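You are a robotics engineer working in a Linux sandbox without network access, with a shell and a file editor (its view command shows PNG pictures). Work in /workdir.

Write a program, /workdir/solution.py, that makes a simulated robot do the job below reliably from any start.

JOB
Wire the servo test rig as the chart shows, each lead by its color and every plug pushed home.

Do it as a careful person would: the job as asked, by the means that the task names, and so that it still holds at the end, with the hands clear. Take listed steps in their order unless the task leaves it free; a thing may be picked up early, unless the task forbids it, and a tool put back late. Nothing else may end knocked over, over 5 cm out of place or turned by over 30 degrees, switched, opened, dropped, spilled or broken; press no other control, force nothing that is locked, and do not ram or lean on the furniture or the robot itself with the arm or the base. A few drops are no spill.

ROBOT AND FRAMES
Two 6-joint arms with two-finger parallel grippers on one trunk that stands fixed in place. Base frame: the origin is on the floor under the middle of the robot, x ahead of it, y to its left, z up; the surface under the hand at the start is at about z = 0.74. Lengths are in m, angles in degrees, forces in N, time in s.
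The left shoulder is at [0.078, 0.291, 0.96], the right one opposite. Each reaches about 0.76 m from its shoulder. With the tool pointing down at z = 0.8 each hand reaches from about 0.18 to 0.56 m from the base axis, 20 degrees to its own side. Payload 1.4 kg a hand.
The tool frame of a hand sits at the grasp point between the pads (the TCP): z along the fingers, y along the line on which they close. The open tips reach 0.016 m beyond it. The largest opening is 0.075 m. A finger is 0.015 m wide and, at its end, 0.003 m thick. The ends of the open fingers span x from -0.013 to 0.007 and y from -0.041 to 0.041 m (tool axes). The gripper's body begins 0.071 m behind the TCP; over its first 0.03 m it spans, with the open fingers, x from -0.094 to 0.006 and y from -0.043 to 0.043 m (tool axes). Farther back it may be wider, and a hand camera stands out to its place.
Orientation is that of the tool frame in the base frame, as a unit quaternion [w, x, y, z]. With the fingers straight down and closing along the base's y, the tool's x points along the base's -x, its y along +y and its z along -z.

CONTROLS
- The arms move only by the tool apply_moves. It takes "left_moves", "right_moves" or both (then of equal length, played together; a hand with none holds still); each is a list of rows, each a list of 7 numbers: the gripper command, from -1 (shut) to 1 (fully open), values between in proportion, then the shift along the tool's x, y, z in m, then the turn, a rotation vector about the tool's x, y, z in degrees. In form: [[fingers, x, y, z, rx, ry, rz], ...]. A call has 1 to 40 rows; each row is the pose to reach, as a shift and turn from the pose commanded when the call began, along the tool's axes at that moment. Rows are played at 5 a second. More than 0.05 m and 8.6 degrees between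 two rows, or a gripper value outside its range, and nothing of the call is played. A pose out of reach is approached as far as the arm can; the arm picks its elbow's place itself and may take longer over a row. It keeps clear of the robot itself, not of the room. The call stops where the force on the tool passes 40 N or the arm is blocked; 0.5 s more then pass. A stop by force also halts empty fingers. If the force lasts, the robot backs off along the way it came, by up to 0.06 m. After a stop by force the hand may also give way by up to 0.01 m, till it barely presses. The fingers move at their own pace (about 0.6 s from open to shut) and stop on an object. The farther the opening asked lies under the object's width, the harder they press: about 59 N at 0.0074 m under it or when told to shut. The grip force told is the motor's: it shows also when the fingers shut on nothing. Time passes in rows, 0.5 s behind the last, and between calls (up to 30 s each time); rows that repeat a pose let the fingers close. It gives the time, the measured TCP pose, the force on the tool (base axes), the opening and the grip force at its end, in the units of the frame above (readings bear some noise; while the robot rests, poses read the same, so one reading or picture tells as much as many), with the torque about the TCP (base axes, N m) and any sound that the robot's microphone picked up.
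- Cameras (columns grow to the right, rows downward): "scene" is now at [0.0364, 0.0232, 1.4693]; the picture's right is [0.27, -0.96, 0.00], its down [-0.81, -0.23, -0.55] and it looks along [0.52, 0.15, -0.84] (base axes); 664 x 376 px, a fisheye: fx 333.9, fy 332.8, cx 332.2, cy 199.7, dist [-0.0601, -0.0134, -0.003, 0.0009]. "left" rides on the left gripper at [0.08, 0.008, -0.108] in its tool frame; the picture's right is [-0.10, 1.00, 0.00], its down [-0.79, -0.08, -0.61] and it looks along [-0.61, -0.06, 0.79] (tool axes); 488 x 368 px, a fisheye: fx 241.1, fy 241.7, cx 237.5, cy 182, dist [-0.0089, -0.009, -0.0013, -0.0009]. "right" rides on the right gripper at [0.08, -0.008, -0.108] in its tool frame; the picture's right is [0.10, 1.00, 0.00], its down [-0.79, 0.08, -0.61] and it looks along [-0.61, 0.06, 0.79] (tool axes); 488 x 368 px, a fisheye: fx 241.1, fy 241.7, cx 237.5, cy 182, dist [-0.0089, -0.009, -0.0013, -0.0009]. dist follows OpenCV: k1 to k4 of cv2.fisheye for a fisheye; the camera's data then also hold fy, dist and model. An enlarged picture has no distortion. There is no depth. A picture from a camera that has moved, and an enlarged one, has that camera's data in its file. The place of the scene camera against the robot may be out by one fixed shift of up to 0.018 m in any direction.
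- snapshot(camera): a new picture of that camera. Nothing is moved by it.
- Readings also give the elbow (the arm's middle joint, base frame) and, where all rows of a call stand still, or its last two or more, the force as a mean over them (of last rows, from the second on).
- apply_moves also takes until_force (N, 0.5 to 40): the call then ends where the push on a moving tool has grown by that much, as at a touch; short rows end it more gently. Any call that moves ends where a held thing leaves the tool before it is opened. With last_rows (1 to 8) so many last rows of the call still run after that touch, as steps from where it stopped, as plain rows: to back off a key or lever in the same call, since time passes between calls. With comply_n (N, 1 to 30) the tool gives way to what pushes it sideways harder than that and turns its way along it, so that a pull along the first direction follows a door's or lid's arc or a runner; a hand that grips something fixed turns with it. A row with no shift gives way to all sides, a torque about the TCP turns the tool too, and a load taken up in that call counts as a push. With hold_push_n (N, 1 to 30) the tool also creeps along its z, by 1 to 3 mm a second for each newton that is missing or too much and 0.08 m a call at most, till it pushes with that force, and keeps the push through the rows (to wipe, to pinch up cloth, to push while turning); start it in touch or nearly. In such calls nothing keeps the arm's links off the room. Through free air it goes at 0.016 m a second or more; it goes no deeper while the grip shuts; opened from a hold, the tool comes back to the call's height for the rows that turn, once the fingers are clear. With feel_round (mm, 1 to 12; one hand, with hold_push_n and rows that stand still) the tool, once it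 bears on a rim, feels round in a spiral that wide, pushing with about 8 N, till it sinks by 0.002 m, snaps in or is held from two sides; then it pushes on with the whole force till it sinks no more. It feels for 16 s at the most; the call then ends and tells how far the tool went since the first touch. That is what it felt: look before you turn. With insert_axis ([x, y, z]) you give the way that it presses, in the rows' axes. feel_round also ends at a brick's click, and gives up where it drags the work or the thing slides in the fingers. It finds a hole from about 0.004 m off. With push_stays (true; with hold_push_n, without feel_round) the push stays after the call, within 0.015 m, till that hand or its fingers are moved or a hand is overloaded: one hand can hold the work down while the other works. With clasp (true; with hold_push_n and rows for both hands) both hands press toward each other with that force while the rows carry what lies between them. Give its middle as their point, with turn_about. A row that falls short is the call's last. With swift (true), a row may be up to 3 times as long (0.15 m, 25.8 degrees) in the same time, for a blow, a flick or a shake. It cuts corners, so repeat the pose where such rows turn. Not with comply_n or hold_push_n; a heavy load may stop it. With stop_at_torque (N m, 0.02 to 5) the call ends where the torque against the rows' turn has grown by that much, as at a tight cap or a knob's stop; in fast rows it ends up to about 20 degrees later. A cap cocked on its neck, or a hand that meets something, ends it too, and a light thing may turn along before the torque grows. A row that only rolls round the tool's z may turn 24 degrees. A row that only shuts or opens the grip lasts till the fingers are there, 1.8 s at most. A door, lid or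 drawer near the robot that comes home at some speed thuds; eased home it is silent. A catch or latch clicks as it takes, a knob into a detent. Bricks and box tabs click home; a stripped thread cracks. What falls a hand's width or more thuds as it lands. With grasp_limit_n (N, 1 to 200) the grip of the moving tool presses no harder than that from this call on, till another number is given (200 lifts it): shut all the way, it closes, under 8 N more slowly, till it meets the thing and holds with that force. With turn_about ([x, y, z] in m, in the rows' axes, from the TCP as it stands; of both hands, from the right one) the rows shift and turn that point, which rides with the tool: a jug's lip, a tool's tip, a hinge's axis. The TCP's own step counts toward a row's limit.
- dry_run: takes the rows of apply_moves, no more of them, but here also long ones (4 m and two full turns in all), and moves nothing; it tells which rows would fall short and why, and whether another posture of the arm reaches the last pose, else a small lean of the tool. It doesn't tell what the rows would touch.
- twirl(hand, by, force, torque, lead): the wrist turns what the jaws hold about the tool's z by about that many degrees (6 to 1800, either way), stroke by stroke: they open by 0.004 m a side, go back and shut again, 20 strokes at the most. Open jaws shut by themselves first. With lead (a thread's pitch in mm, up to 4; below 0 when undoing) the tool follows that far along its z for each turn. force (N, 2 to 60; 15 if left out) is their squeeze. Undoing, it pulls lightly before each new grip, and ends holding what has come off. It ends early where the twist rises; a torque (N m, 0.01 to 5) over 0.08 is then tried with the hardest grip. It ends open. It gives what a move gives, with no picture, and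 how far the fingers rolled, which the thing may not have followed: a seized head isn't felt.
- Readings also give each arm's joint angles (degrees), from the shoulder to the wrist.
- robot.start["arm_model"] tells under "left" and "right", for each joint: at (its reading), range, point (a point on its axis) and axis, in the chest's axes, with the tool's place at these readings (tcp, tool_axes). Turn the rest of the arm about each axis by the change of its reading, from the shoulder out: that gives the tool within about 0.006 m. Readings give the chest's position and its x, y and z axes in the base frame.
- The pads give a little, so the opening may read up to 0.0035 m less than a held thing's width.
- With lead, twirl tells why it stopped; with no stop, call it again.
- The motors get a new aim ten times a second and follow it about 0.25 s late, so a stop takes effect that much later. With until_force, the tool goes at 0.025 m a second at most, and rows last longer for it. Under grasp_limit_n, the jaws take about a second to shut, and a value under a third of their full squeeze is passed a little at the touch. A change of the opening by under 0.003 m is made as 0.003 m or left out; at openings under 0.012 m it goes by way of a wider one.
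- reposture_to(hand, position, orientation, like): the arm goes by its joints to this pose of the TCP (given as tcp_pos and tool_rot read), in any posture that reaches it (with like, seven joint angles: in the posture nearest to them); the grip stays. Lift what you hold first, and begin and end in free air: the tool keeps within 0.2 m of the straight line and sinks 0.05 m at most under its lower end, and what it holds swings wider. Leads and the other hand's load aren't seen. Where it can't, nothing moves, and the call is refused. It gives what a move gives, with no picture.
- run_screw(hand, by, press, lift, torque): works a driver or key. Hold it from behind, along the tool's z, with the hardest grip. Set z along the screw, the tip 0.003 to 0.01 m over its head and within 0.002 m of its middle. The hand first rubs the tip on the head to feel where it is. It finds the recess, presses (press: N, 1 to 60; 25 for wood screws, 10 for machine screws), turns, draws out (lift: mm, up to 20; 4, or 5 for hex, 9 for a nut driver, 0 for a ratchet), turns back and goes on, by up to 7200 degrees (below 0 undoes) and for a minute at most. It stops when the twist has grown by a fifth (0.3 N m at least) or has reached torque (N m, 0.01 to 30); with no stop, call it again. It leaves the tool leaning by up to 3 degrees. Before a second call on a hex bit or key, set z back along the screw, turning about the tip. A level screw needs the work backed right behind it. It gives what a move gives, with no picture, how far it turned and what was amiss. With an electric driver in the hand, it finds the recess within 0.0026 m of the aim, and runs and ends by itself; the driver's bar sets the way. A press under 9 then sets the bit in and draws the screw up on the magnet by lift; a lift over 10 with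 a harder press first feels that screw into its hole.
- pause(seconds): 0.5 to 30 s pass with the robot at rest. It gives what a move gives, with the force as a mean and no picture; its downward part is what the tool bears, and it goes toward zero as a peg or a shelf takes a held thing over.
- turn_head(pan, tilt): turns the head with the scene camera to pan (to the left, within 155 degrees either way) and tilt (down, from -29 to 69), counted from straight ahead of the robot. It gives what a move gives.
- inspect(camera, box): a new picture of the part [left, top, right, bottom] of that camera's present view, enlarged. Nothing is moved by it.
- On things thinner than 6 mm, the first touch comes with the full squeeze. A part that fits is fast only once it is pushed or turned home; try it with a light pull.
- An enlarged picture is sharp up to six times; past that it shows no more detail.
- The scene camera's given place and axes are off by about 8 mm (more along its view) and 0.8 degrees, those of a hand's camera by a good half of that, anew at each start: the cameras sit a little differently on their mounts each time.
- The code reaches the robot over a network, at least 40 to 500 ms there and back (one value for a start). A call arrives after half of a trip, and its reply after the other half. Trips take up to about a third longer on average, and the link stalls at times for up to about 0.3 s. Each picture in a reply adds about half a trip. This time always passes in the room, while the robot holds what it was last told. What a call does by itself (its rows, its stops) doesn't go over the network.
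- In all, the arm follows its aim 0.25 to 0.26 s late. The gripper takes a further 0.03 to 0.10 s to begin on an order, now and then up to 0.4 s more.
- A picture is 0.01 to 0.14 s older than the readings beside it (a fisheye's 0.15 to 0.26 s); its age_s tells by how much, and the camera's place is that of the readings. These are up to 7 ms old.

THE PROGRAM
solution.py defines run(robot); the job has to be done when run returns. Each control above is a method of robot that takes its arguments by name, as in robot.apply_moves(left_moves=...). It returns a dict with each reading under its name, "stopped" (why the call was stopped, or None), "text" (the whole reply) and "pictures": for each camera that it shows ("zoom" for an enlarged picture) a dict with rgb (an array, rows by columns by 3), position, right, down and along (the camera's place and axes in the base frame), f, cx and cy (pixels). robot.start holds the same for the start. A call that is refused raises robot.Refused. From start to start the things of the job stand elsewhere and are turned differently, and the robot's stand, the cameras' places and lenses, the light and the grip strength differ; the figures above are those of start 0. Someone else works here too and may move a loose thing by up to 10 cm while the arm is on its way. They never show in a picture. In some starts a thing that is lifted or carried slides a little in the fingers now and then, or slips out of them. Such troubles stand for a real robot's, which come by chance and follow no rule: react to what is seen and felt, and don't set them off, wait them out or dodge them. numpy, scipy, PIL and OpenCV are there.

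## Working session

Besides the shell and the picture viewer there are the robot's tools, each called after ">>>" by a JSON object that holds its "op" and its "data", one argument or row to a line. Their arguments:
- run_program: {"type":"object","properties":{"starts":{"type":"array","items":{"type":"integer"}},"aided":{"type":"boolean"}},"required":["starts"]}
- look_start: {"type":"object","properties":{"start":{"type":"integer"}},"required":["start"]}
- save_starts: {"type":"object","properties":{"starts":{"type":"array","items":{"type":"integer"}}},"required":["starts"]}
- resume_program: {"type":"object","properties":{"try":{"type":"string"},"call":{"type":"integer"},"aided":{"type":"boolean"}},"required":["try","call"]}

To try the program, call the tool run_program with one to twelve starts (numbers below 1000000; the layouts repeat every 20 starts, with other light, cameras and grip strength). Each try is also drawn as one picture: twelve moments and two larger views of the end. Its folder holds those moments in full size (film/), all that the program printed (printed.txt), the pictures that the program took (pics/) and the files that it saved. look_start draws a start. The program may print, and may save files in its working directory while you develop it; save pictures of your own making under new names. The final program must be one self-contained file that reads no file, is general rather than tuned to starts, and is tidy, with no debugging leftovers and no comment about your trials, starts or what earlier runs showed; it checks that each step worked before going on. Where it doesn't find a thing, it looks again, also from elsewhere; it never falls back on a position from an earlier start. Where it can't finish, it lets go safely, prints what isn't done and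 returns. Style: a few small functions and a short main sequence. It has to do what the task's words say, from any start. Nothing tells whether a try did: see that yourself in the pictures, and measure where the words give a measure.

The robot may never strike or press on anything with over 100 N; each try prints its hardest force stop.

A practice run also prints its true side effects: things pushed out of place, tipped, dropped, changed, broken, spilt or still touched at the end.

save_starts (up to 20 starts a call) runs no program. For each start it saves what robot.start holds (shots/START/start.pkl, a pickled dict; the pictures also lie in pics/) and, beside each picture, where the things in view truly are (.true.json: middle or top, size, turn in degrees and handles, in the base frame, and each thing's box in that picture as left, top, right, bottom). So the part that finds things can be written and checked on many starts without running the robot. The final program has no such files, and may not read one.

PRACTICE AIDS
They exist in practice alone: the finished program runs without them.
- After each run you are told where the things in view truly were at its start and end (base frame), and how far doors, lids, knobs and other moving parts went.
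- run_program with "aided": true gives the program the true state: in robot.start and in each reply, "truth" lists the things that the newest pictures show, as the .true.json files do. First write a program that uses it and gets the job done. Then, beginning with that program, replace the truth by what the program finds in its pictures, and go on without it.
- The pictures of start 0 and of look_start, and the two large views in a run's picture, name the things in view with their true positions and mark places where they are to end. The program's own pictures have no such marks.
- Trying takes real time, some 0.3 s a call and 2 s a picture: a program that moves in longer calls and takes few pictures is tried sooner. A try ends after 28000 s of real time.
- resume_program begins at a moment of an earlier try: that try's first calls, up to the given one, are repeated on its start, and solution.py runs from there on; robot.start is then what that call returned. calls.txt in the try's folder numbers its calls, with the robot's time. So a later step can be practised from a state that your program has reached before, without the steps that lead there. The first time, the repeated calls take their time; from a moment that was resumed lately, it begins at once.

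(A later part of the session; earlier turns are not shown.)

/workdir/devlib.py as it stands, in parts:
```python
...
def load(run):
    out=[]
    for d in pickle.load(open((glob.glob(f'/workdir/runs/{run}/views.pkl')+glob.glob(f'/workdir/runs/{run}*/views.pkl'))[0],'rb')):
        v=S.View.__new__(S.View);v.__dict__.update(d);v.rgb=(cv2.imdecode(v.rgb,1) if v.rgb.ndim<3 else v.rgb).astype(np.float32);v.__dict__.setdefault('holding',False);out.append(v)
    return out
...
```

>>> {"op": "run_program", "data": {
  "starts": [101,103,104,105,106,107,110,111,114,115,116,117],
  "aided": false
}}

```text
start 101: the program ran to its end; ended at 1471 s after 828 calls; force stops 0; side effects: none; picture: runs/031_start101/film.png
truly, at the start (base frame, m): red lead middle [0.363, 0.274, 0.743]; red plug middle [0.465, 0.293, 0.747], turned -99.0 degrees; red plug middle [0.455, 0.225, 0.747], turned -98.0 degrees; orange lead middle [0.362, -0.099, 0.743]; orange plug middle [0.465, -0.088, 0.747], turned -103.0 degrees; orange plug middle [0.451, -0.154, 0.747], turned -103.0 degrees; white lead middle [0.281, -0.359, 0.743]; white plug middle [0.373, -0.312, 0.747], turned -82.0 degrees; white plug middle [0.383, -0.379, 0.747], turned -82.0 degrees; blue lead middle [0.256, 0.339, 0.743]; blue plug middle [0.36, 0.361, 0.747], turned -97.0 degrees; blue plug middle [0.351, 0.293, 0.747], turned -97.0 degrees; green lead middle [0.358, -0.271, 0.743]; green plug middle [0.446, -0.217, 0.747], turned -73.0 degrees; green plug middle [0.466, -0.282, 0.747], turned -73.0 degrees; yellow lead middle [0.31, 0.06, 0.743]
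truly, at the end (base frame, m): red lead middle [0.408, 0.307, 0.758]; red plug middle [0.505, 0.34, 0.776], turned -90.0 degrees; red plug middle [0.505, 0.269, 0.776], turned -90.0 degrees; orange lead middle [0.415, 0.139, 0.758]; orange plug middle [0.505, 0.221, 0.776], turned -90.0 degrees; orange plug middle [0.505, 0.056, 0.776], turned -92.0 degrees; white lead middle [0.412, 0.069, 0.759]; white plug middle [0.505, 0.14, 0.776], turned -90.0 degrees; white plug middle [0.504, 0.005, 0.776], turned -90.0 degrees; blue lead middle [0.409, -0.076, 0.759]; blue plug middle [0.506, -0.045, 0.776], turned -90.0 degrees; blue plug middle [0.506, -0.116, 0.776], turned -90.0 degrees; green lead middle [0.409, -0.186, 0.758]; green plug middle [0.506, -0.164, 0.776], turned -90.0 degrees; green plug middle [0.506, -0.226, 0.776], turned -90.0 degrees; yellow lead middle [0.408, -0.313, 0.759]
All twelve plugs have snapped home and are seen in their sockets.

start 103: the program ran to its end; ended at 1427 s after 797 calls; force stops 1, the hardest at 40 N; side effects: none; picture: runs/031_start103/film.png
truly, at the start (base frame, m): red lead middle [0.289, 0.34, 0.743]; red plug middle [0.387, 0.376, 0.747], turned -89.0 degrees; red plug middle [0.389, 0.308, 0.747], turned -89.0 degrees; orange lead middle [0.369, 0.063, 0.743]; orange plug middle [0.47, 0.087, 0.747], turned -95.0 degrees; orange plug middle [0.464, 0.02, 0.747], turned -95.0 degrees; white lead middle [0.336, -0.253, 0.743]; white plug middle [0.41, -0.181, 0.747], turned -65.0 degrees; white plug middle [0.439, -0.242, 0.747], turned -65.0 degrees; blue lead middle [0.333, 0.491, 0.743]; blue plug middle [0.437, 0.509, 0.747], turned -99.0 degrees; blue plug middle [0.427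, 0.442, 0.747], turned -99.0 degrees; green lead middle [0.353, -0.136, 0.743]; green plug middle [0.41, -0.048, 0.747], turned -52.0 degrees; green plug middle [0.452, -0.102, 0.747], turned -52.0 degrees; yellow lead middle [0.376, 0.212, 0.743]
truly, at the end (base frame, m): red lead middle [0.408, 0.459, 0.759]; red plug middle [0.505, 0.49, 0.776], turned -90.0 degrees; red plug middle [0.505, 0.419, 0.776], turned -90.0 degrees; orange lead middle [0.415, 0.289, 0.758]; orange plug middle [0.505, 0.371, 0.776], turned -90.0 degrees; orange plug middle [0.505, 0.205, 0.776], turned -90.0 degrees; white lead middle [0.412, 0.223, 0.759]; white plug middle [0.505, 0.29, 0.776], turned -90.0 degrees; white plug middle [0.505, 0.155, 0.776], turned -90.0 degrees; blue lead middle [0.409, 0.065, 0.759]; blue plug middle [0.506, 0.105, 0.776], turned -90.0 degrees; blue plug middle [0.506, 0.034, 0.776], turned -90.0 degrees; green lead middle [0.409, -0.041, 0.759]; green plug middle [0.506, -0.014, 0.776], turned -90.0 degrees; green plug middle [0.506, -0.076, 0.776], turned -90.0 degrees; yellow lead middle [0.408, -0.161, 0.759]
All twelve plugs have snapped home and are seen in their sockets.

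start 104: the program ran to its end; ended at 1620 s after 832 calls; force stops 0; side effects: none; picture: runs/031_start104/film.png
truly, at the start (base frame, m): red lead middle [0.233, 0.41, 0.743]; red plug middle [0.336, 0.394, 0.747], turned -118.0 degrees; red plug middle [0.304, 0.333, 0.747], turned -118.0 degrees; orange lead middle [0.261, 0.122, 0.743]; orange plug middle [0.347, 0.182, 0.747], turned -74.0 degrees; orange plug middle [0.366, 0.116, 0.747], turned -74.0 degrees; white lead middle [0.275, -0.151, 0.743]; white plug middle [0.376, -0.128, 0.747], turned -96.0 degrees; white plug middle [0.369, -0.195, 0.747], turned -96.0 degrees; blue lead middle [0.221, 0.547, 0.743]; blue plug middle [0.318, 0.588, 0.747], turned -86.0 degrees; blue plug middle [0.323, 0.52, 0.747], turned -86.0 degrees; green lead middle [0.281, -0.055, 0.743]; green plug middle [0.357, 0.018, 0.747], turned -65.0 degrees; green plug middle [0.386, -0.044, 0.747], turned -65.0 degrees; yellow lead middle [0.293, 0.316, 0.743]
truly, at the end (base frame, m): red lead middle [0.359, 0.51, 0.759]; red plug middle [0.455, 0.54, 0.776], turned -90.0 degrees; red plug middle [0.455, 0.469, 0.776], turned -90.0 degrees; orange lead middle [0.365, 0.336, 0.758]; orange plug middle [0.455, 0.421, 0.776], turned -90.0 degrees; orange plug middle [0.455, 0.255, 0.776], turned -90.0 degrees; white lead middle [0.362, 0.274, 0.758]; white plug middle [0.454, 0.34, 0.776], turned -90.0 degrees; white plug middle [0.454, 0.205, 0.776], turned -90.0 degrees; blue lead middle [0.359, 0.115, 0.759]; blue plug middle [0.456, 0.155, 0.776], turned -90.0 degrees; blue plug middle [0.456, 0.084, 0.776], turned -90.0 degrees; green lead middle [0.359, 0.011, 0.758]; green plug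 middle [0.456, 0.036, 0.776], turned -90.0 degrees; green plug middle [0.456, -0.026, 0.776], turned -90.0 degrees; yellow lead middle [0.359, -0.105, 0.758]
All twelve plugs have snapped home and are seen in their sockets.

start 105: the program ran to its end; ended at 1434 s after 739 calls; force stops 0; side effects: none; picture: runs/031_start105/film.png
truly, at the start (base frame, m): red lead middle [0.311, 0.278, 0.743]; red plug middle [0.411, 0.308, 0.747], turned -92.0 degrees; red plug middle [0.408, 0.24, 0.747], turned -92.0 degrees; orange lead middle [0.295, -0.022, 0.743]; orange plug middle [0.378, 0.041, 0.747], turned -72.0 degrees; orange plug middle [0.4, -0.023, 0.747], turned -72.0 degrees; white lead middle [0.305, -0.264, 0.743]; white plug middle [0.408, -0.276, 0.747], turned -116.0 degrees; white plug middle [0.379, -0.337, 0.747], turned -116.0 degrees; blue lead middle [0.336, 0.395, 0.743]; blue plug middle [0.431, 0.441, 0.747], turned -83.0 degrees; blue plug middle [0.439, 0.373, 0.747], turned -83.0 degrees; green lead middle [0.314, -0.157, 0.743]; green plug middle [0.402, -0.098, 0.747], turned -75.0 degrees; green plug middle [0.42, -0.164, 0.747], turned -75.0 degrees; yellow lead middle [0.36, 0.085, 0.743]
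truly, at the end (base frame, m): red lead middle [0.408, 0.357, 0.759]; red plug middle [0.505, 0.39, 0.776], turned -90.0 degrees; red plug middle [0.505, 0.319, 0.776], turned -90.0 degrees; orange lead middle [0.415, 0.188, 0.758]; orange plug middle [0.504, 0.271, 0.776], turned -90.0 degrees; orange plug middle [0.505, 0.105, 0.776], turned -90.0 degrees; white lead middle [0.412, 0.123, 0.759]; white plug middle [0.504, 0.19, 0.776], turned -90.0 degrees; white plug middle [0.504, 0.055, 0.776], turned -90.0 degrees; blue lead middle [0.409, -0.036, 0.759]; blue plug middle [0.507, 0.005, 0.776], turned -90.0 degrees; blue plug middle [0.506, -0.066, 0.776], turned -90.0 degrees; green lead middle [0.409, -0.146, 0.759]; green plug middle [0.507, -0.114, 0.776], turned -90.0 degrees; green plug middle [0.507, -0.176, 0.776], turned -90.0 degrees; yellow lead middle [0.408, -0.261, 0.759]
All twelve plugs have snapped home and are seen in their sockets.

start 106: the program ran to its end; ended at 2000 s after 1018 calls; force stops 0; side effects: none; picture: runs/031_start106/film.png
truly, at the start (base frame, m): red lead middle [0.359, 0.278, 0.743]; red plug middle [0.446, 0.337, 0.747], turned -75.0 degrees; red plug middle [0.464, 0.271, 0.747], turned -75.0 degrees; orange lead middle [0.315, 0.084, 0.743]; orange plug middle [0.418, 0.068, 0.747], turned -118.0 degrees; orange plug middle [0.387, 0.008, 0.747], turned -118.0 degrees; white lead middle [0.253, -0.183, 0.744]; white plug middle [0.355, -0.176, 0.747], turned -105.0 degrees; white plug middle [0.34, -0.241, 0.747], turned -103.0 degrees; blue lead middle [0.248, 0.392, 0.743]; blue plug middle [0.336, 0.451, 0.747], turned -75.0 degrees; blue plug middle [0.354, 0.386, 0.747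], turned -75.0 degrees; green lead middle [0.248, -0.104, 0.744]; green plug middle [0.334, -0.042, 0.747], turned -74.0 degrees; green plug middle [0.353, -0.108, 0.747], turned -73.0 degrees; yellow lead middle [0.313, 0.194, 0.743]
truly, at the end (base frame, m): red lead middle [0.408, 0.408, 0.758]; red plug middle [0.505, 0.44, 0.776], turned -90.0 degrees; red plug middle [0.505, 0.369, 0.776], turned -90.0 degrees; orange lead middle [0.415, 0.239, 0.758]; orange plug middle [0.505, 0.321, 0.775], turned -90.0 degrees; orange plug middle [0.505, 0.155, 0.776], turned -90.0 degrees; white lead middle [0.413, 0.181, 0.758]; white plug middle [0.504, 0.24, 0.776], turned -90.0 degrees; white plug middle [0.505, 0.105, 0.776], turned -90.0 degrees; blue lead middle [0.409, 0.023, 0.758]; blue plug middle [0.506, 0.055, 0.776], turned -90.0 degrees; blue plug middle [0.506, -0.016, 0.776], turned -90.0 degrees; green lead middle [0.41, -0.11, 0.765]; green plug middle [0.506, -0.064, 0.776], turned -90.0 degrees; green plug middle [0.506, -0.126, 0.776], turned -89.0 degrees; yellow lead middle [0.408, -0.212, 0.759]
All twelve plugs have snapped home and are seen in their sockets.

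start 107: the program ran to its end; ended at 1647 s after 802 calls; force stops 0; side effects: none; picture: runs/031_start107/film.png
truly, at the start (base frame, m): red lead middle [0.349, 0.348, 0.743]; red plug middle [0.449, 0.378, 0.747], turned -93.0 degrees; red plug middle [0.446, 0.31, 0.747], turned -93.0 degrees; orange lead middle [0.317, 0.054, 0.743]; orange plug middle [0.416, 0.087, 0.747], turned -91.0 degrees; orange plug middle [0.415, 0.019, 0.747], turned -91.0 degrees; white lead middle [0.255, -0.157, 0.743]; white plug middle [0.355, -0.132, 0.747], turned -95.0 degrees; white plug middle [0.349, -0.2, 0.747], turned -95.0 degrees; blue lead middle [0.36, 0.472, 0.743]; blue plug middle [0.465, 0.487, 0.747], turned -101.0 degrees; blue plug middle [0.453, 0.42, 0.747], turned -101.0 degrees; green lead middle [0.365, -0.109, 0.743]; green plug middle [0.442, -0.079, 0.747], turned -65.0 degrees; green plug middle [0.471, -0.141, 0.747], turned -65.0 degrees; yellow lead middle [0.307, 0.243, 0.743]
truly, at the end (base frame, m): red lead middle [0.408, 0.459, 0.759]; red plug middle [0.505, 0.49, 0.776], turned -90.0 degrees; red plug middle [0.505, 0.419, 0.776], turned -90.0 degrees; orange lead middle [0.415, 0.289, 0.757]; orange plug middle [0.504, 0.371, 0.775], turned -90.0 degrees; orange plug middle [0.505, 0.205, 0.776], turned -90.0 degrees; white lead middle [0.412, 0.223, 0.758]; white plug middle [0.504, 0.29, 0.776], turned -90.0 degrees; white plug middle [0.504, 0.155, 0.776], turned -90.0 degrees; blue lead middle [0.409, 0.078, 0.758]; blue plug middle [0.506, 0.105, 0.776], turned -90.0 degrees; blue plug middle [0.506, 0.034, 0.776], turned -90.0 degrees; green lead middle [0.427, -0.004, 0.759]; green plug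 middle [0.506, -0.014, 0.776], turned -90.0 degrees; green plug middle [0.506, -0.076, 0.776], turned -90.0 degrees; yellow lead middle [0.408, -0.16, 0.759]
All twelve plugs have snapped home and are seen in their sockets.

start 110: the program ran to its end; ended at 1345 s after 764 calls; force stops 0; side effects: none; picture: runs/031_start110/film.png
truly, at the start (base frame, m): red lead middle [0.299, 0.294, 0.743]; red plug middle [0.401, 0.313, 0.747], turned -98.0 degrees; red plug middle [0.391, 0.246, 0.747], turned -98.0 degrees; orange lead middle [0.352, -0.017, 0.743]; orange plug middle [0.44, 0.039, 0.747], turned -76.0 degrees; orange plug middle [0.456, -0.027, 0.747], turned -76.0 degrees; white lead middle [0.27, -0.221, 0.743]; white plug middle [0.368, -0.256, 0.747], turned -129.0 degrees; white plug middle [0.325, -0.309, 0.747], turned -129.0 degrees; blue lead middle [0.37, 0.371, 0.743]; blue plug middle [0.465, 0.42, 0.747], turned -82.0 degrees; blue plug middle [0.475, 0.353, 0.747], turned -82.0 degrees; green lead middle [0.346, -0.113, 0.743]; green plug middle [0.451, -0.118, 0.747], turned -111.0 degrees; green plug middle [0.427, -0.181, 0.747], turned -111.0 degrees; yellow lead middle [0.341, 0.159, 0.743]
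truly, at the end (base frame, m): red lead middle [0.408, 0.358, 0.759]; red plug middle [0.505, 0.39, 0.776], turned -90.0 degrees; red plug middle [0.505, 0.319, 0.776], turned -90.0 degrees; orange lead middle [0.416, 0.186, 0.758]; orange plug middle [0.504, 0.271, 0.776], turned -90.0 degrees; orange plug middle [0.505, 0.105, 0.776], turned -90.0 degrees; white lead middle [0.412, 0.123, 0.759]; white plug middle [0.504, 0.19, 0.776], turned -90.0 degrees; white plug middle [0.504, 0.055, 0.776], turned -90.0 degrees; blue lead middle [0.409, -0.026, 0.759]; blue plug middle [0.506, 0.005, 0.776], turned -90.0 degrees; blue plug middle [0.506, -0.066, 0.776], turned -89.0 degrees; green lead middle [0.409, -0.142, 0.76]; green plug middle [0.506, -0.114, 0.776], turned -90.0 degrees; green plug middle [0.506, -0.176, 0.777], turned -90.0 degrees; yellow lead middle [0.408, -0.261, 0.759]
All twelve plugs have snapped home and are seen in their sockets.

start 111: the program ran to its end; ended at 5800 s after 2451 calls; force stops 0; side effects: none; picture: runs/031_start111/film.png
truly, at the start (base frame, m): red lead middle [0.365, 0.408, 0.743]; red plug middle [0.469, 0.411, 0.747], turned -107.0 degrees; red plug middle [0.449, 0.346, 0.747], turned -107.0 degrees; orange lead middle [0.283, 0.153, 0.743]; orange plug middle [0.372, 0.207, 0.747], turned -78.0 degrees; orange plug middle [0.387, 0.141, 0.747], turned -78.0 degrees; white lead middle [0.229, -0.132, 0.743]; white plug middle [0.312, -0.071, 0.747], turned -72.0 degrees; white plug middle [0.332, -0.135, 0.747], turned -72.0 degrees; blue lead middle [0.314, 0.547, 0.743]; blue plug middle [0.409, 0.592, 0.747], turned -83.0 degrees; blue plug middle [0.417, 0.525, 0.747],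 turned -83.0 degrees; green lead middle [0.315, -0.025, 0.743]; green plug middle [0.391, 0.042, 0.747], turned -61.0 degrees; green plug middle [0.424, -0.018, 0.747], turned -61.0 degrees; yellow lead middle [0.364, 0.275, 0.743]
truly, at the end (base frame, m): red lead middle [0.408, 0.509, 0.759]; red plug middle [0.504, 0.54, 0.776], turned -90.0 degrees; red plug middle [0.505, 0.469, 0.776], turned -90.0 degrees; orange lead middle [0.415, 0.339, 0.758]; orange plug middle [0.504, 0.421, 0.775], turned -90.0 degrees; orange plug middle [0.505, 0.255, 0.776], turned -90.0 degrees; white lead middle [0.412, 0.274, 0.758]; white plug middle [0.504, 0.34, 0.776], turned -90.0 degrees; white plug middle [0.504, 0.205, 0.776], turned -90.0 degrees; blue lead middle [0.409, 0.119, 0.757]; blue plug middle [0.506, 0.155, 0.776], turned -90.0 degrees; blue plug middle [0.506, 0.084, 0.776], turned -90.0 degrees; green lead middle [0.464, -0.106, 0.749]; green plug middle [0.386, -0.134, 0.747], turned -55.0 degrees; green plug middle [0.42, -0.177, 0.75], turned 18.0 degrees; yellow lead middle [0.447, -0.147, 0.746]
Not done: no green plug is home in socket 9 from the left
Not done: no green plug is home in socket 10 from the left
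Not done: no yellow plug is home in socket 11 from the left
Not done: no yellow plug is home in socket 12 from the left

start 114: the program ran to its end; ended at 1415 s after 771 calls; force stops 0; side effects: none; picture: runs/031_start114/film.png
truly, at the start (base frame, m): red lead middle [0.363, 0.221, 0.745]; red plug middle [0.467, 0.235, 0.747], turned -105.0 degrees; red plug middle [0.45, 0.17, 0.747], turned -105.0 degrees; orange lead middle [0.322, -0.135, 0.743]; orange plug middle [0.405, -0.074, 0.747], turned -72.0 degrees; orange plug middle [0.427, -0.138, 0.747], turned -73.0 degrees; white lead middle [0.329, -0.353, 0.743]; white plug middle [0.424, -0.314, 0.747], turned -87.0 degrees; white plug middle [0.428, -0.382, 0.747], turned -87.0 degrees; blue lead middle [0.255, 0.241, 0.743]; blue plug middle [0.355, 0.275, 0.747], turned -90.0 degrees; blue plug middle [0.355, 0.207, 0.747], turned -90.0 degrees; green lead middle [0.309, -0.217, 0.743]; green plug middle [0.409, -0.181, 0.747], turned -88.0 degrees; green plug middle [0.409, -0.249, 0.747], turned -90.0 degrees; yellow lead middle [0.305, 0.12, 0.743]
truly, at the end (base frame, m): red lead middle [0.409, 0.301, 0.759]; red plug middle [0.505, 0.34, 0.776], turned -90.0 degrees; red plug middle [0.505, 0.269, 0.776], turned -90.0 degrees; orange lead middle [0.415, 0.138, 0.758]; orange plug middle [0.505, 0.221, 0.776], turned -90.0 degrees; orange plug middle [0.505, 0.055, 0.776], turned -90.0 degrees; white lead middle [0.412, 0.068, 0.759]; white plug middle [0.504, 0.14, 0.776], turned -90.0 degrees; white plug middle [0.504, 0.005, 0.776], turned -90.0 degrees; blue lead middle [0.409, -0.075, 0.758]; blue plug middle [0.506, -0.045, 0.776], turned -90.0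 degrees; blue plug middle [0.507, -0.116, 0.776], turned -90.0 degrees; green lead middle [0.409, -0.192, 0.758]; green plug middle [0.506, -0.164, 0.776], turned -90.0 degrees; green plug middle [0.506, -0.226, 0.775], turned -90.0 degrees; yellow lead middle [0.408, -0.312, 0.758]
All twelve plugs have snapped home and are seen in their sockets.

start 115: the program ran to its end; ended at 1734 s after 760 calls; force stops 0; side effects: none; picture: runs/031_start115/film.png
truly, at the start (base frame, m): red lead middle [0.333, 0.274, 0.743]; red plug middle [0.437, 0.272, 0.747], turned -110.0 degrees; red plug middle [0.414, 0.208, 0.747], turned -110.0 degrees; orange lead middle [0.289, -0.014, 0.744]; orange plug middle [0.393, 0.009, 0.747], turned -93.0 degrees; orange plug middle [0.381, -0.055, 0.747], turned -95.0 degrees; white lead middle [0.364, -0.314, 0.743]; white plug middle [0.468, -0.312, 0.747], turned -108.0 degrees; white plug middle [0.447, -0.376, 0.747], turned -108.0 degrees; blue lead middle [0.344, 0.366, 0.743]; blue plug middle [0.446, 0.395, 0.747], turned -92.0 degrees; blue plug middle [0.443, 0.327, 0.747], turned -92.0 degrees; green lead middle [0.329, -0.097, 0.743]; green plug middle [0.435, -0.1, 0.747], turned -111.0 degrees; green plug middle [0.411, -0.164, 0.747], turned -111.0 degrees; yellow lead middle [0.306, 0.075, 0.743]
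truly, at the end (base frame, m): red lead middle [0.408, 0.358, 0.758]; red plug middle [0.505, 0.39, 0.776], turned -90.0 degrees; red plug middle [0.505, 0.319, 0.776], turned -90.0 degrees; orange lead middle [0.415, 0.189, 0.758]; orange plug middle [0.505, 0.271, 0.776], turned -90.0 degrees; orange plug middle [0.505, 0.105, 0.776], turned -90.0 degrees; white lead middle [0.412, 0.123, 0.758]; white plug middle [0.504, 0.19, 0.776], turned -90.0 degrees; white plug middle [0.504, 0.055, 0.776], turned -90.0 degrees; blue lead middle [0.409, -0.025, 0.759]; blue plug middle [0.506, 0.005, 0.776], turned -91.0 degrees; blue plug middle [0.506, -0.066, 0.776], turned -90.0 degrees; green lead middle [0.409, -0.145, 0.759]; green plug middle [0.506, -0.114, 0.776], turned -90.0 degrees; green plug middle [0.506, -0.176, 0.776], turned -90.0 degrees; yellow lead middle [0.408, -0.26, 0.759]
All twelve plugs have snapped home and are seen in their sockets.

start 116: the program ran to its end; ended at 1404 s after 776 calls; force stops 0; side effects: none; picture: runs/031_start116/film.png
truly, at the start (base frame, m): red lead middle [0.322, 0.3, 0.743]; red plug middle [0.402, 0.367, 0.747], turned -69.0 degrees; red plug middle [0.426, 0.303, 0.747], turned -69.0 degrees; orange lead middle [0.328, 0.084, 0.743]; orange plug middle [0.431, 0.099, 0.747], turned -101.0 degrees; orange plug middle [0.419, 0.032, 0.747], turned -101.0 degrees; white lead middle [0.359, -0.246, 0.743]; white plug middle [0.455, -0.208, 0.747], turned -87.0 degrees; white plug middle [0.458, -0.276, 0.747], turned -87.0 degrees; blue lead middle [0.334, 0.508, 0.743]; blue plug middle [0.434, 0.543, 0.747], turned -89.0 degrees; blue plug middle [0.435, 0.475, 0.747], turned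 -89.0 degrees; green lead middle [0.332, -0.102, 0.743]; green plug middle [0.401, -0.022, 0.747], turned -60.0 degrees; green plug middle [0.436, -0.081, 0.747], turned -60.0 degrees; yellow lead middle [0.343, 0.171, 0.743]
truly, at the end (base frame, m): red lead middle [0.408, 0.458, 0.758]; red plug middle [0.505, 0.49, 0.776], turned -90.0 degrees; red plug middle [0.505, 0.419, 0.776], turned -90.0 degrees; orange lead middle [0.415, 0.289, 0.758]; orange plug middle [0.505, 0.371, 0.776], turned -90.0 degrees; orange plug middle [0.505, 0.205, 0.776], turned -90.0 degrees; white lead middle [0.412, 0.224, 0.758]; white plug middle [0.505, 0.29, 0.776], turned -90.0 degrees; white plug middle [0.504, 0.155, 0.776], turned -90.0 degrees; blue lead middle [0.409, 0.064, 0.759]; blue plug middle [0.506, 0.105, 0.776], turned -90.0 degrees; blue plug middle [0.506, 0.034, 0.776], turned -90.0 degrees; green lead middle [0.409, -0.04, 0.759]; green plug middle [0.506, -0.014, 0.776], turned -90.0 degrees; green plug middle [0.506, -0.076, 0.776], turned -90.0 degrees; yellow lead middle [0.408, -0.164, 0.762]
All twelve plugs have snapped home and are seen in their sockets.

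start 117: the program ran to its end; ended at 1923 s after 876 calls; force stops 0; side effects: none; picture: runs/031_start117/film.png
truly, at the start (base frame, m): red lead middle [0.301, 0.32, 0.743]; red plug middle [0.397, 0.362, 0.747], turned -85.0 degrees; red plug middle [0.402, 0.294, 0.747], turned -85.0 degrees; orange lead middle [0.246, -0.009, 0.744]; orange plug middle [0.331, 0.057, 0.747], turned -69.0 degrees; orange plug middle [0.347, -0.007, 0.747], turned -68.0 degrees; white lead middle [0.253, -0.236, 0.743]; white plug middle [0.356, -0.228, 0.747], turned -104.0 degrees; white plug middle [0.339, -0.294, 0.747], turned -104.0 degrees; blue lead middle [0.308, 0.445, 0.743]; blue plug middle [0.393, 0.509, 0.747], turned -72.0 degrees; blue plug middle [0.414, 0.445, 0.747], turned -72.0 degrees; green lead middle [0.242, -0.076, 0.744]; green plug middle [0.342, -0.073, 0.747], turned -106.0 degrees; green plug middle [0.337, -0.118, 0.747], turned -99.0 degrees; yellow lead middle [0.311, 0.179, 0.743]
truly, at the end (base frame, m): red lead middle [0.358, 0.408, 0.759]; red plug middle [0.455, 0.44, 0.776], turned -90.0 degrees; red plug middle [0.455, 0.369, 0.776], turned -90.0 degrees; orange lead middle [0.366, 0.235, 0.758]; orange plug middle [0.455, 0.321, 0.776], turned -90.0 degrees; orange plug middle [0.455, 0.155, 0.776], turned -90.0 degrees; white lead middle [0.362, 0.173, 0.759]; white plug middle [0.454, 0.24, 0.776], turned -90.0 degrees; white plug middle [0.454, 0.105, 0.776], turned -90.0 degrees; blue lead middle [0.359, 0.014, 0.758]; blue plug middle [0.456, 0.055, 0.776], turned -90.0 degrees; blue plug middle [0.456, -0.016, 0.776], turned -90.0 degrees; green lead middle [0.36, -0.087, 0.759]; green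 plug middle [0.457, -0.064, 0.776], turned -90.0 degrees; green plug middle [0.457, -0.126, 0.776], turned -90.0 degrees; yellow lead middle [0.359, -0.208, 0.759]
All twelve plugs have snapped home and are seen in their sockets.
```

```bash
cd /workdir; ls runs/031_start111/pics | wc -l; ls runs/031_start111/pics | head -20; cat runs/031_start111/pics/$(ls runs/031_start111/pics | grep json | sed -n 30p) | head -c 600; wc -l runs/031_start111/calls.txt
```

```text
1436
000_left.json
000_left.png
000_right.json
000_right.png
000_scene.json
000_scene.png
005_zoom.json
005_zoom.png
009_zoom.json
009_zoom.png
013_zoom.json
013_zoom.png
016_zoom.json
016_zoom.png
020_zoom.json
020_zoom.png
024_zoom.json
024_zoom.png
031_zoom.json
031_zoom.png
{"position": [0.2879, 0.2707, 0.9075], "right": [0.1973, 0.9802, 0.0174], "down": [0.6783, -0.1492, 0.7194], "along": [0.7078, -0.1301, -0.6944], "f": 879.4, "cx": 221.4, "cy": 296.3, "age_s": 0.223}2451 runs/031_start111/calls.txt
```

View /workdir/runs/031_start111/film.png

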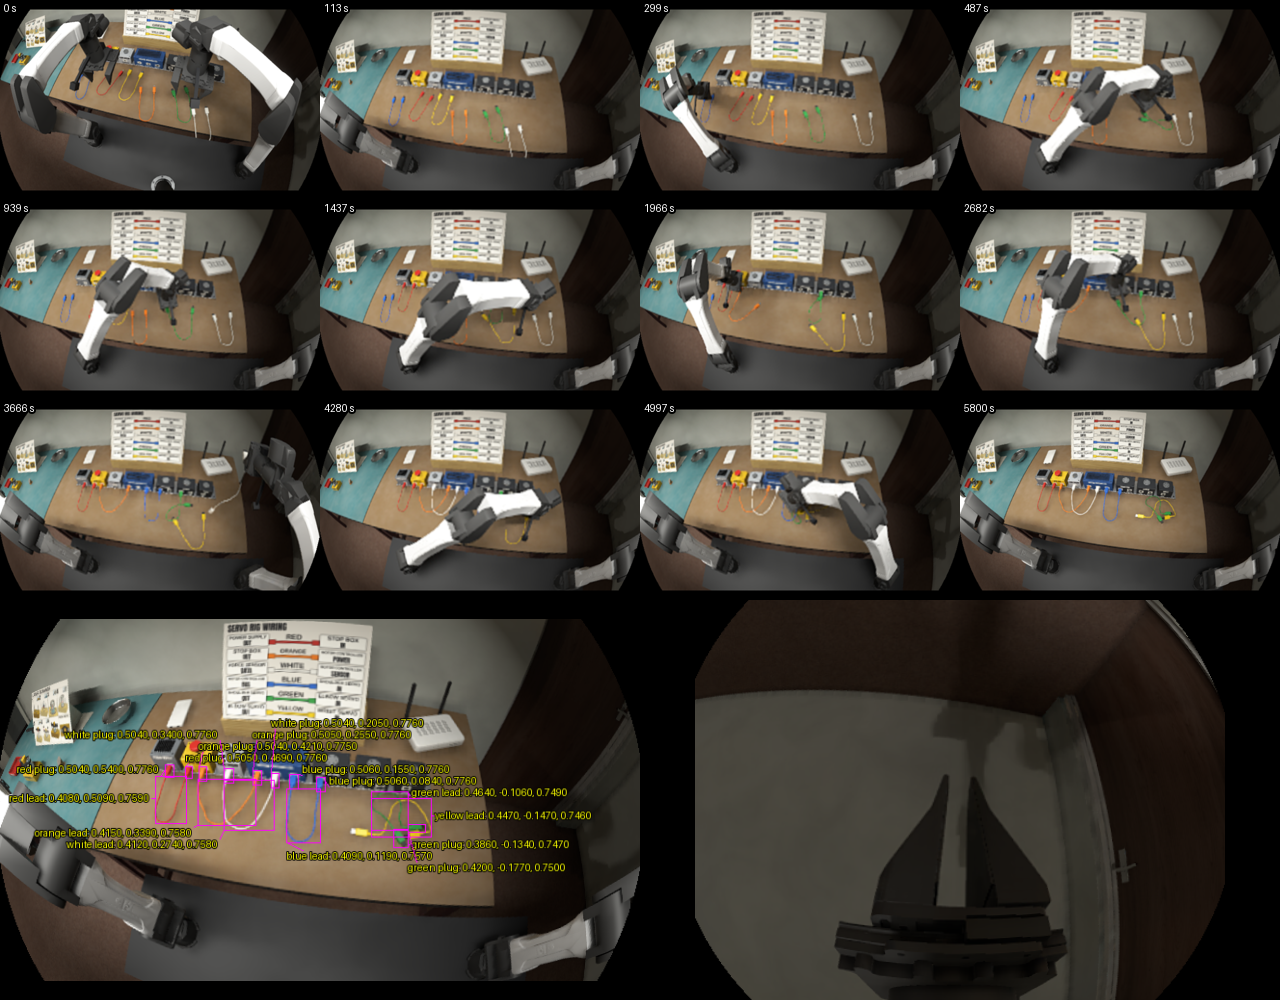

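```bash
cd /workdir && cat > tmp/pics.py <<'E'
# pics.py run first last [every]: montage of the program's own pictures by call number
import sys,glob,json,cv2,numpy as np
sys.path.insert(0,'/workdir')
run,a,b=sys.argv[1],int(sys.argv[2]),int(sys.argv[3]); size=int(sys.argv[4]) if len(sys.argv)>4 else 220
fs=sorted(glob.glob(f'/workdir/runs/{run}/pics/*_zoom.png'),key=lambda f:int(f.split('/')[-1].split('_')[0]))
ims=[]
for f in fs:
    n=int(f.split('/')[-1].split('_')[0]); j=json.load(open(f[:-3]+'json'))
    if not a<=n<=b: continue
    scene=j['position'][2]>1.3
    if scene and ims and last and n-last<3: continue
    last=n if scene else None
    if scene: f=f.replace('%03d_'%n,'%03d_'%(n+2)) if len(sys.argv)<6 else f
    im=cv2.imread(f)
    if im is None: continue
    im=cv2.resize((255*(im/255)**0.7).astype(np.uint8),(size,size),interpolation=cv2.INTER_AREA)
    im=im.copy() if scene else im[::-1,::-1].copy()
    cv2.putText(im,str(n),(3,14),0,0.5,(0,255,255),1); ims.append(im)
cols=1540//size; ims+=[0*ims[0]]*(-len(ims)%cols)
cv2.imwrite('/workdir/tmp/a.png',np.vstack([np.hstack(ims[i:i+cols]) for i in range(0,len(ims),cols)]))
E
./py tmp/pics.py 031_start111 26 250
```

```text
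[ WARN:0@0.308] global loadsave.cpp:275 findDecoder imread_('/workdir/runs/031_start111/pics/055_zoom.png'): can't open/read file: check file path/integrity
```

View /workdir/tmp/a.png

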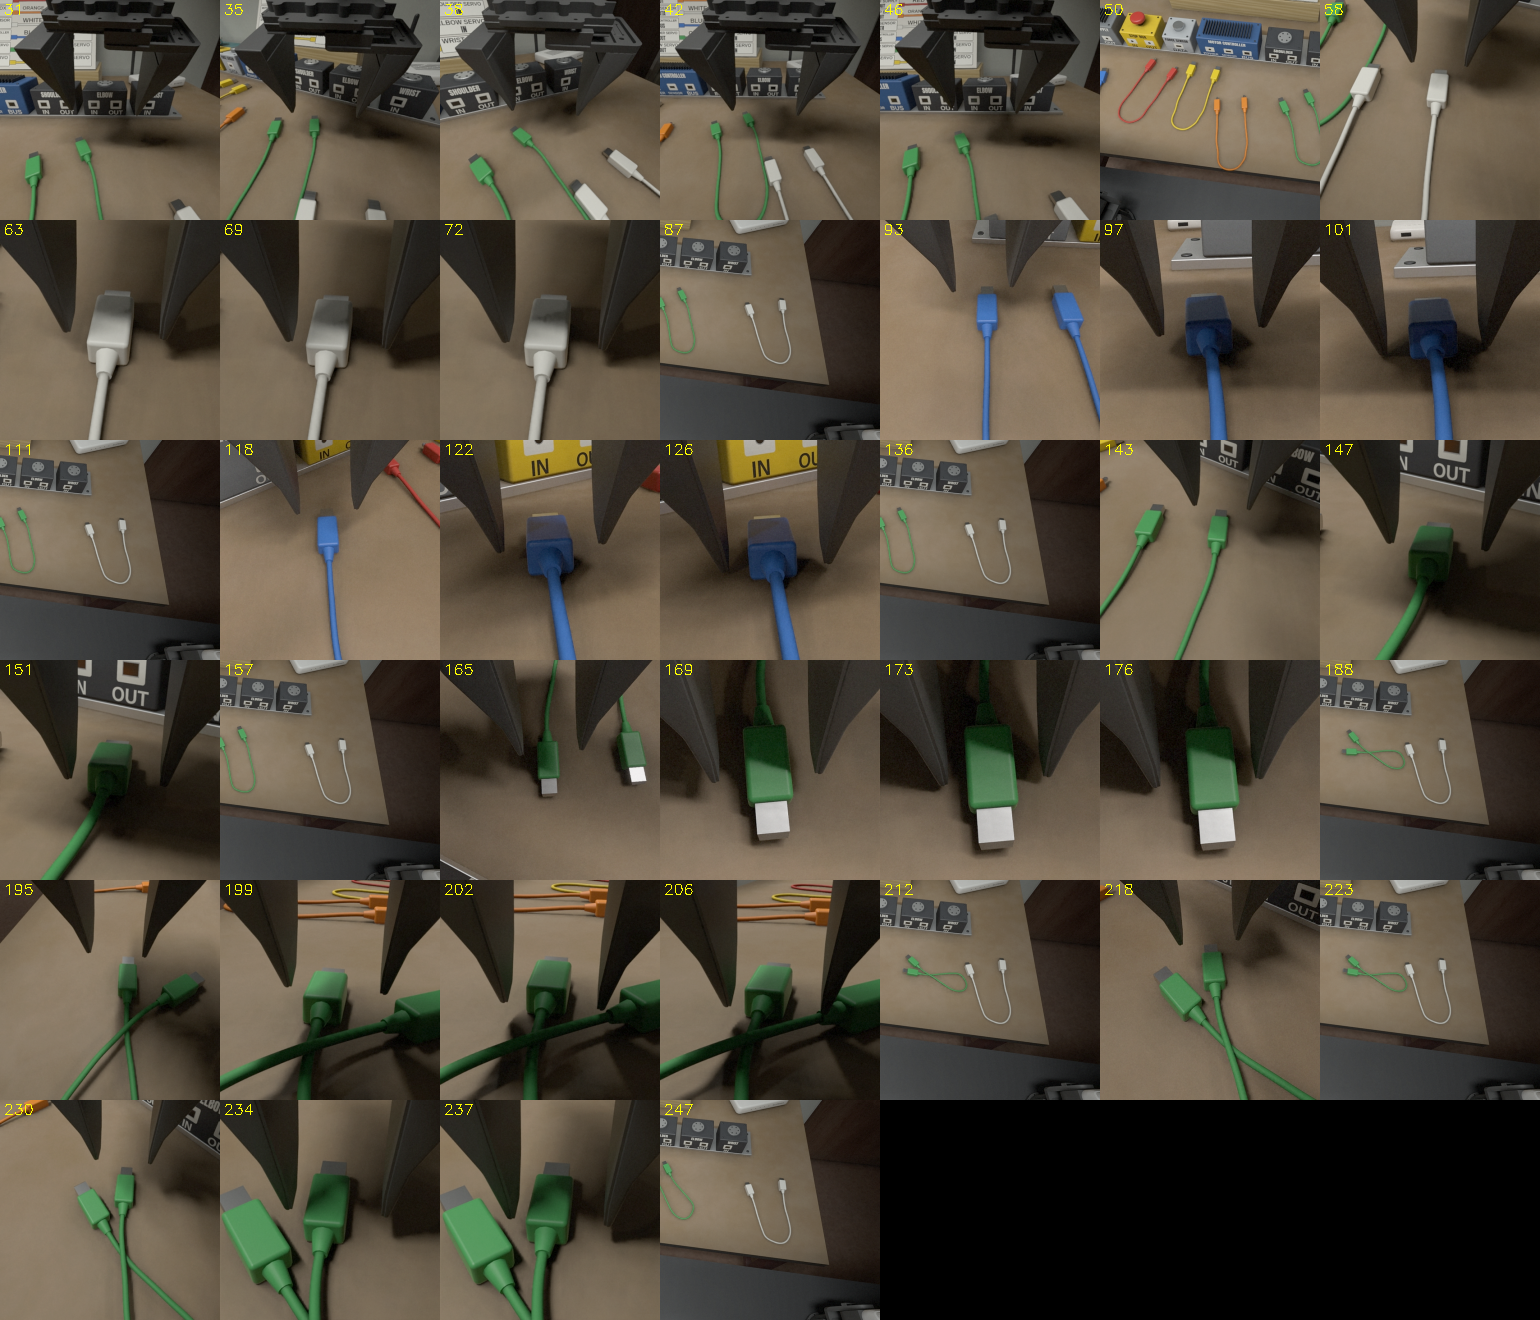

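```bash
cd /workdir && ./py tmp/pics.py 031_start111 250 520 192
```

```text
(no output)
```

View /workdir/tmp/a.png

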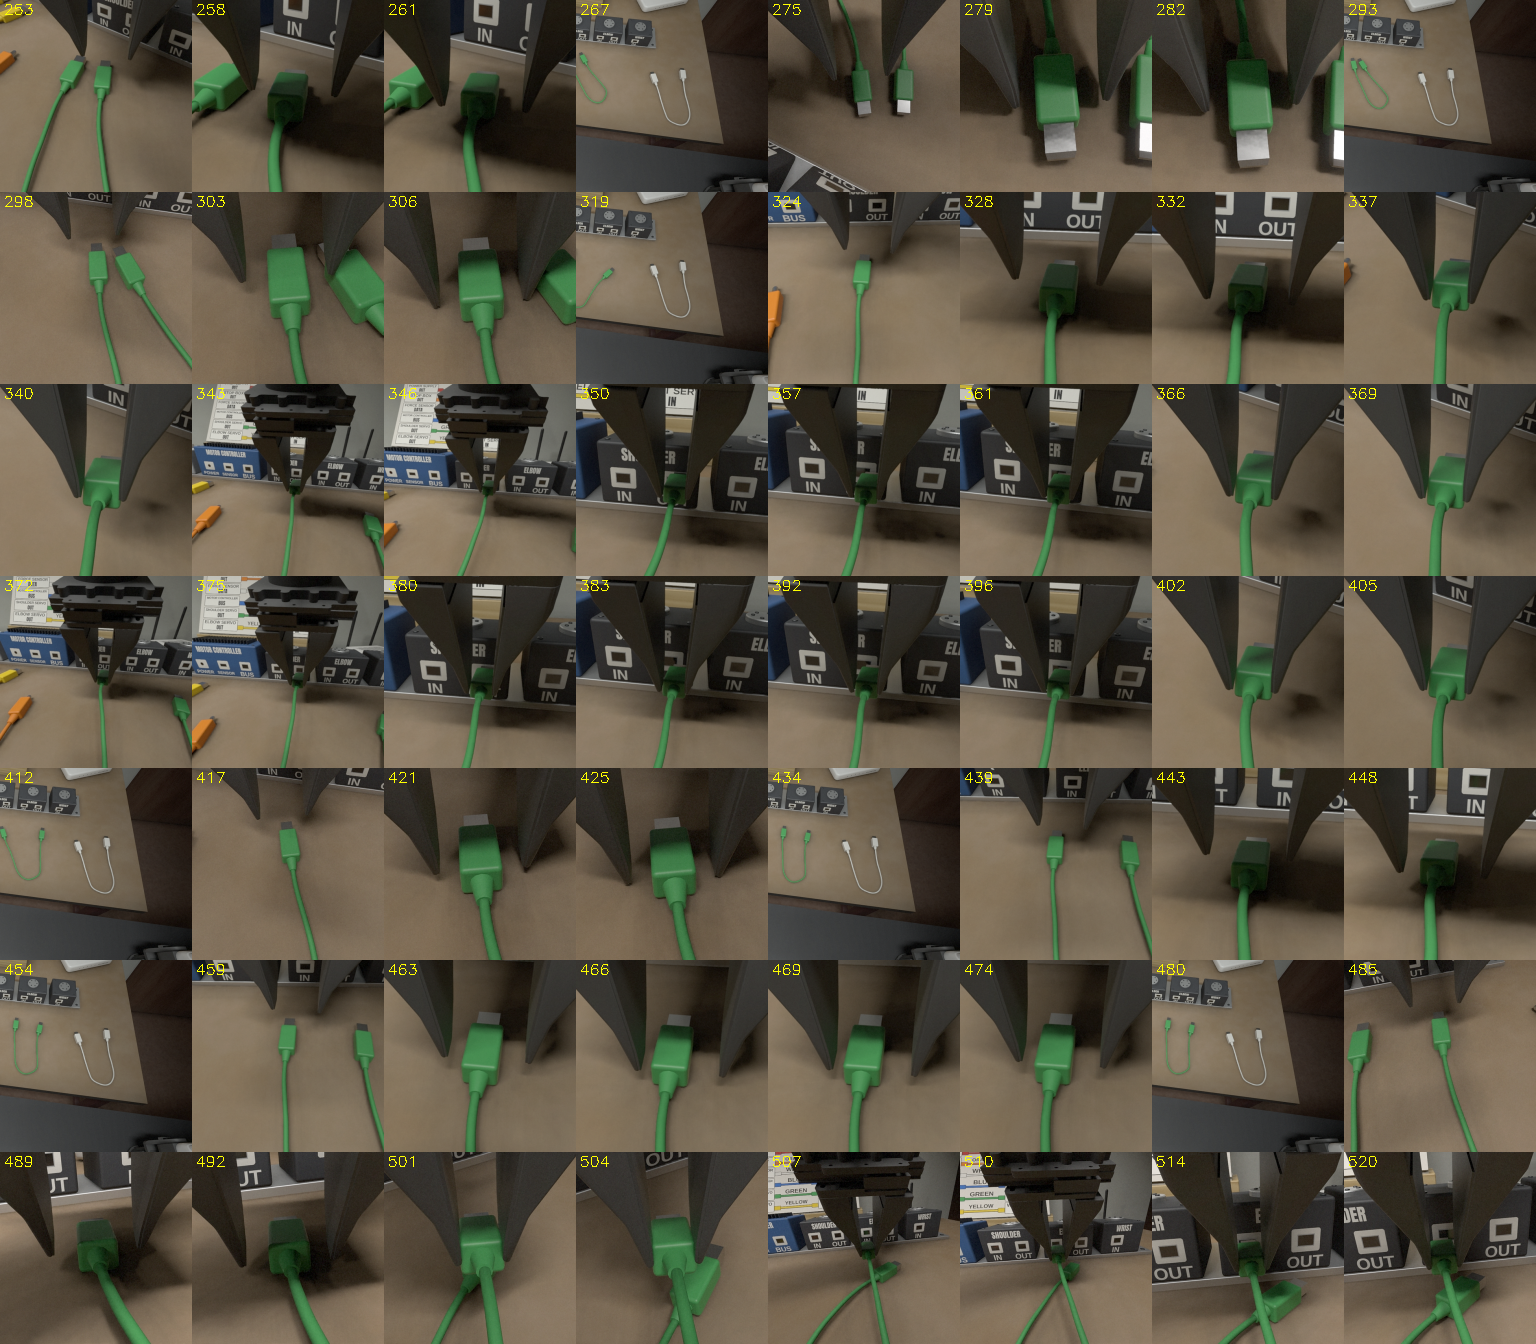

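```bash
cd /workdir && cmp solution.py old/sol_031.py && wc -l solution.py src/*.py && cat build.sh final.sh
```

```text
  1570 solution.py
   101 src/a_base.py
   183 src/b_arm.py
   146 src/c_view.py
   102 src/d_cal.py
   206 src/e_plug.py
   156 src/f_site.py
   358 src/g_hand.py
   360 src/h_plan.py
    48 src/x_carry.py
    31 src/x_data.py
    24 src/x_drop.py
    12 src/x_dry.py
   125 src/x_exp.py
    23 src/x_fric.py
    46 src/x_hang.py
    44 src/x_key.py
    18 src/x_land.py
    68 src/x_push.py
    52 src/x_res.py
   103 src/x_scan.py
    66 src/x_setup.py
    13 src/x_shake.py
    46 src/z_dev.py
  3901 total
#!/bin/bash
cd /workdir/src && cat a_base.py b_arm.py c_view.py d_cal.py e_plug.py f_site.py g_hand.py h_plan.py z_dev.py "$@" > ../solution.py
#!/bin/bash
cd /workdir/src && cat a_base.py b_arm.py c_view.py d_cal.py e_plug.py f_site.py g_hand.py h_plan.py | grep -v '# DEV$' > ../solution.py
```

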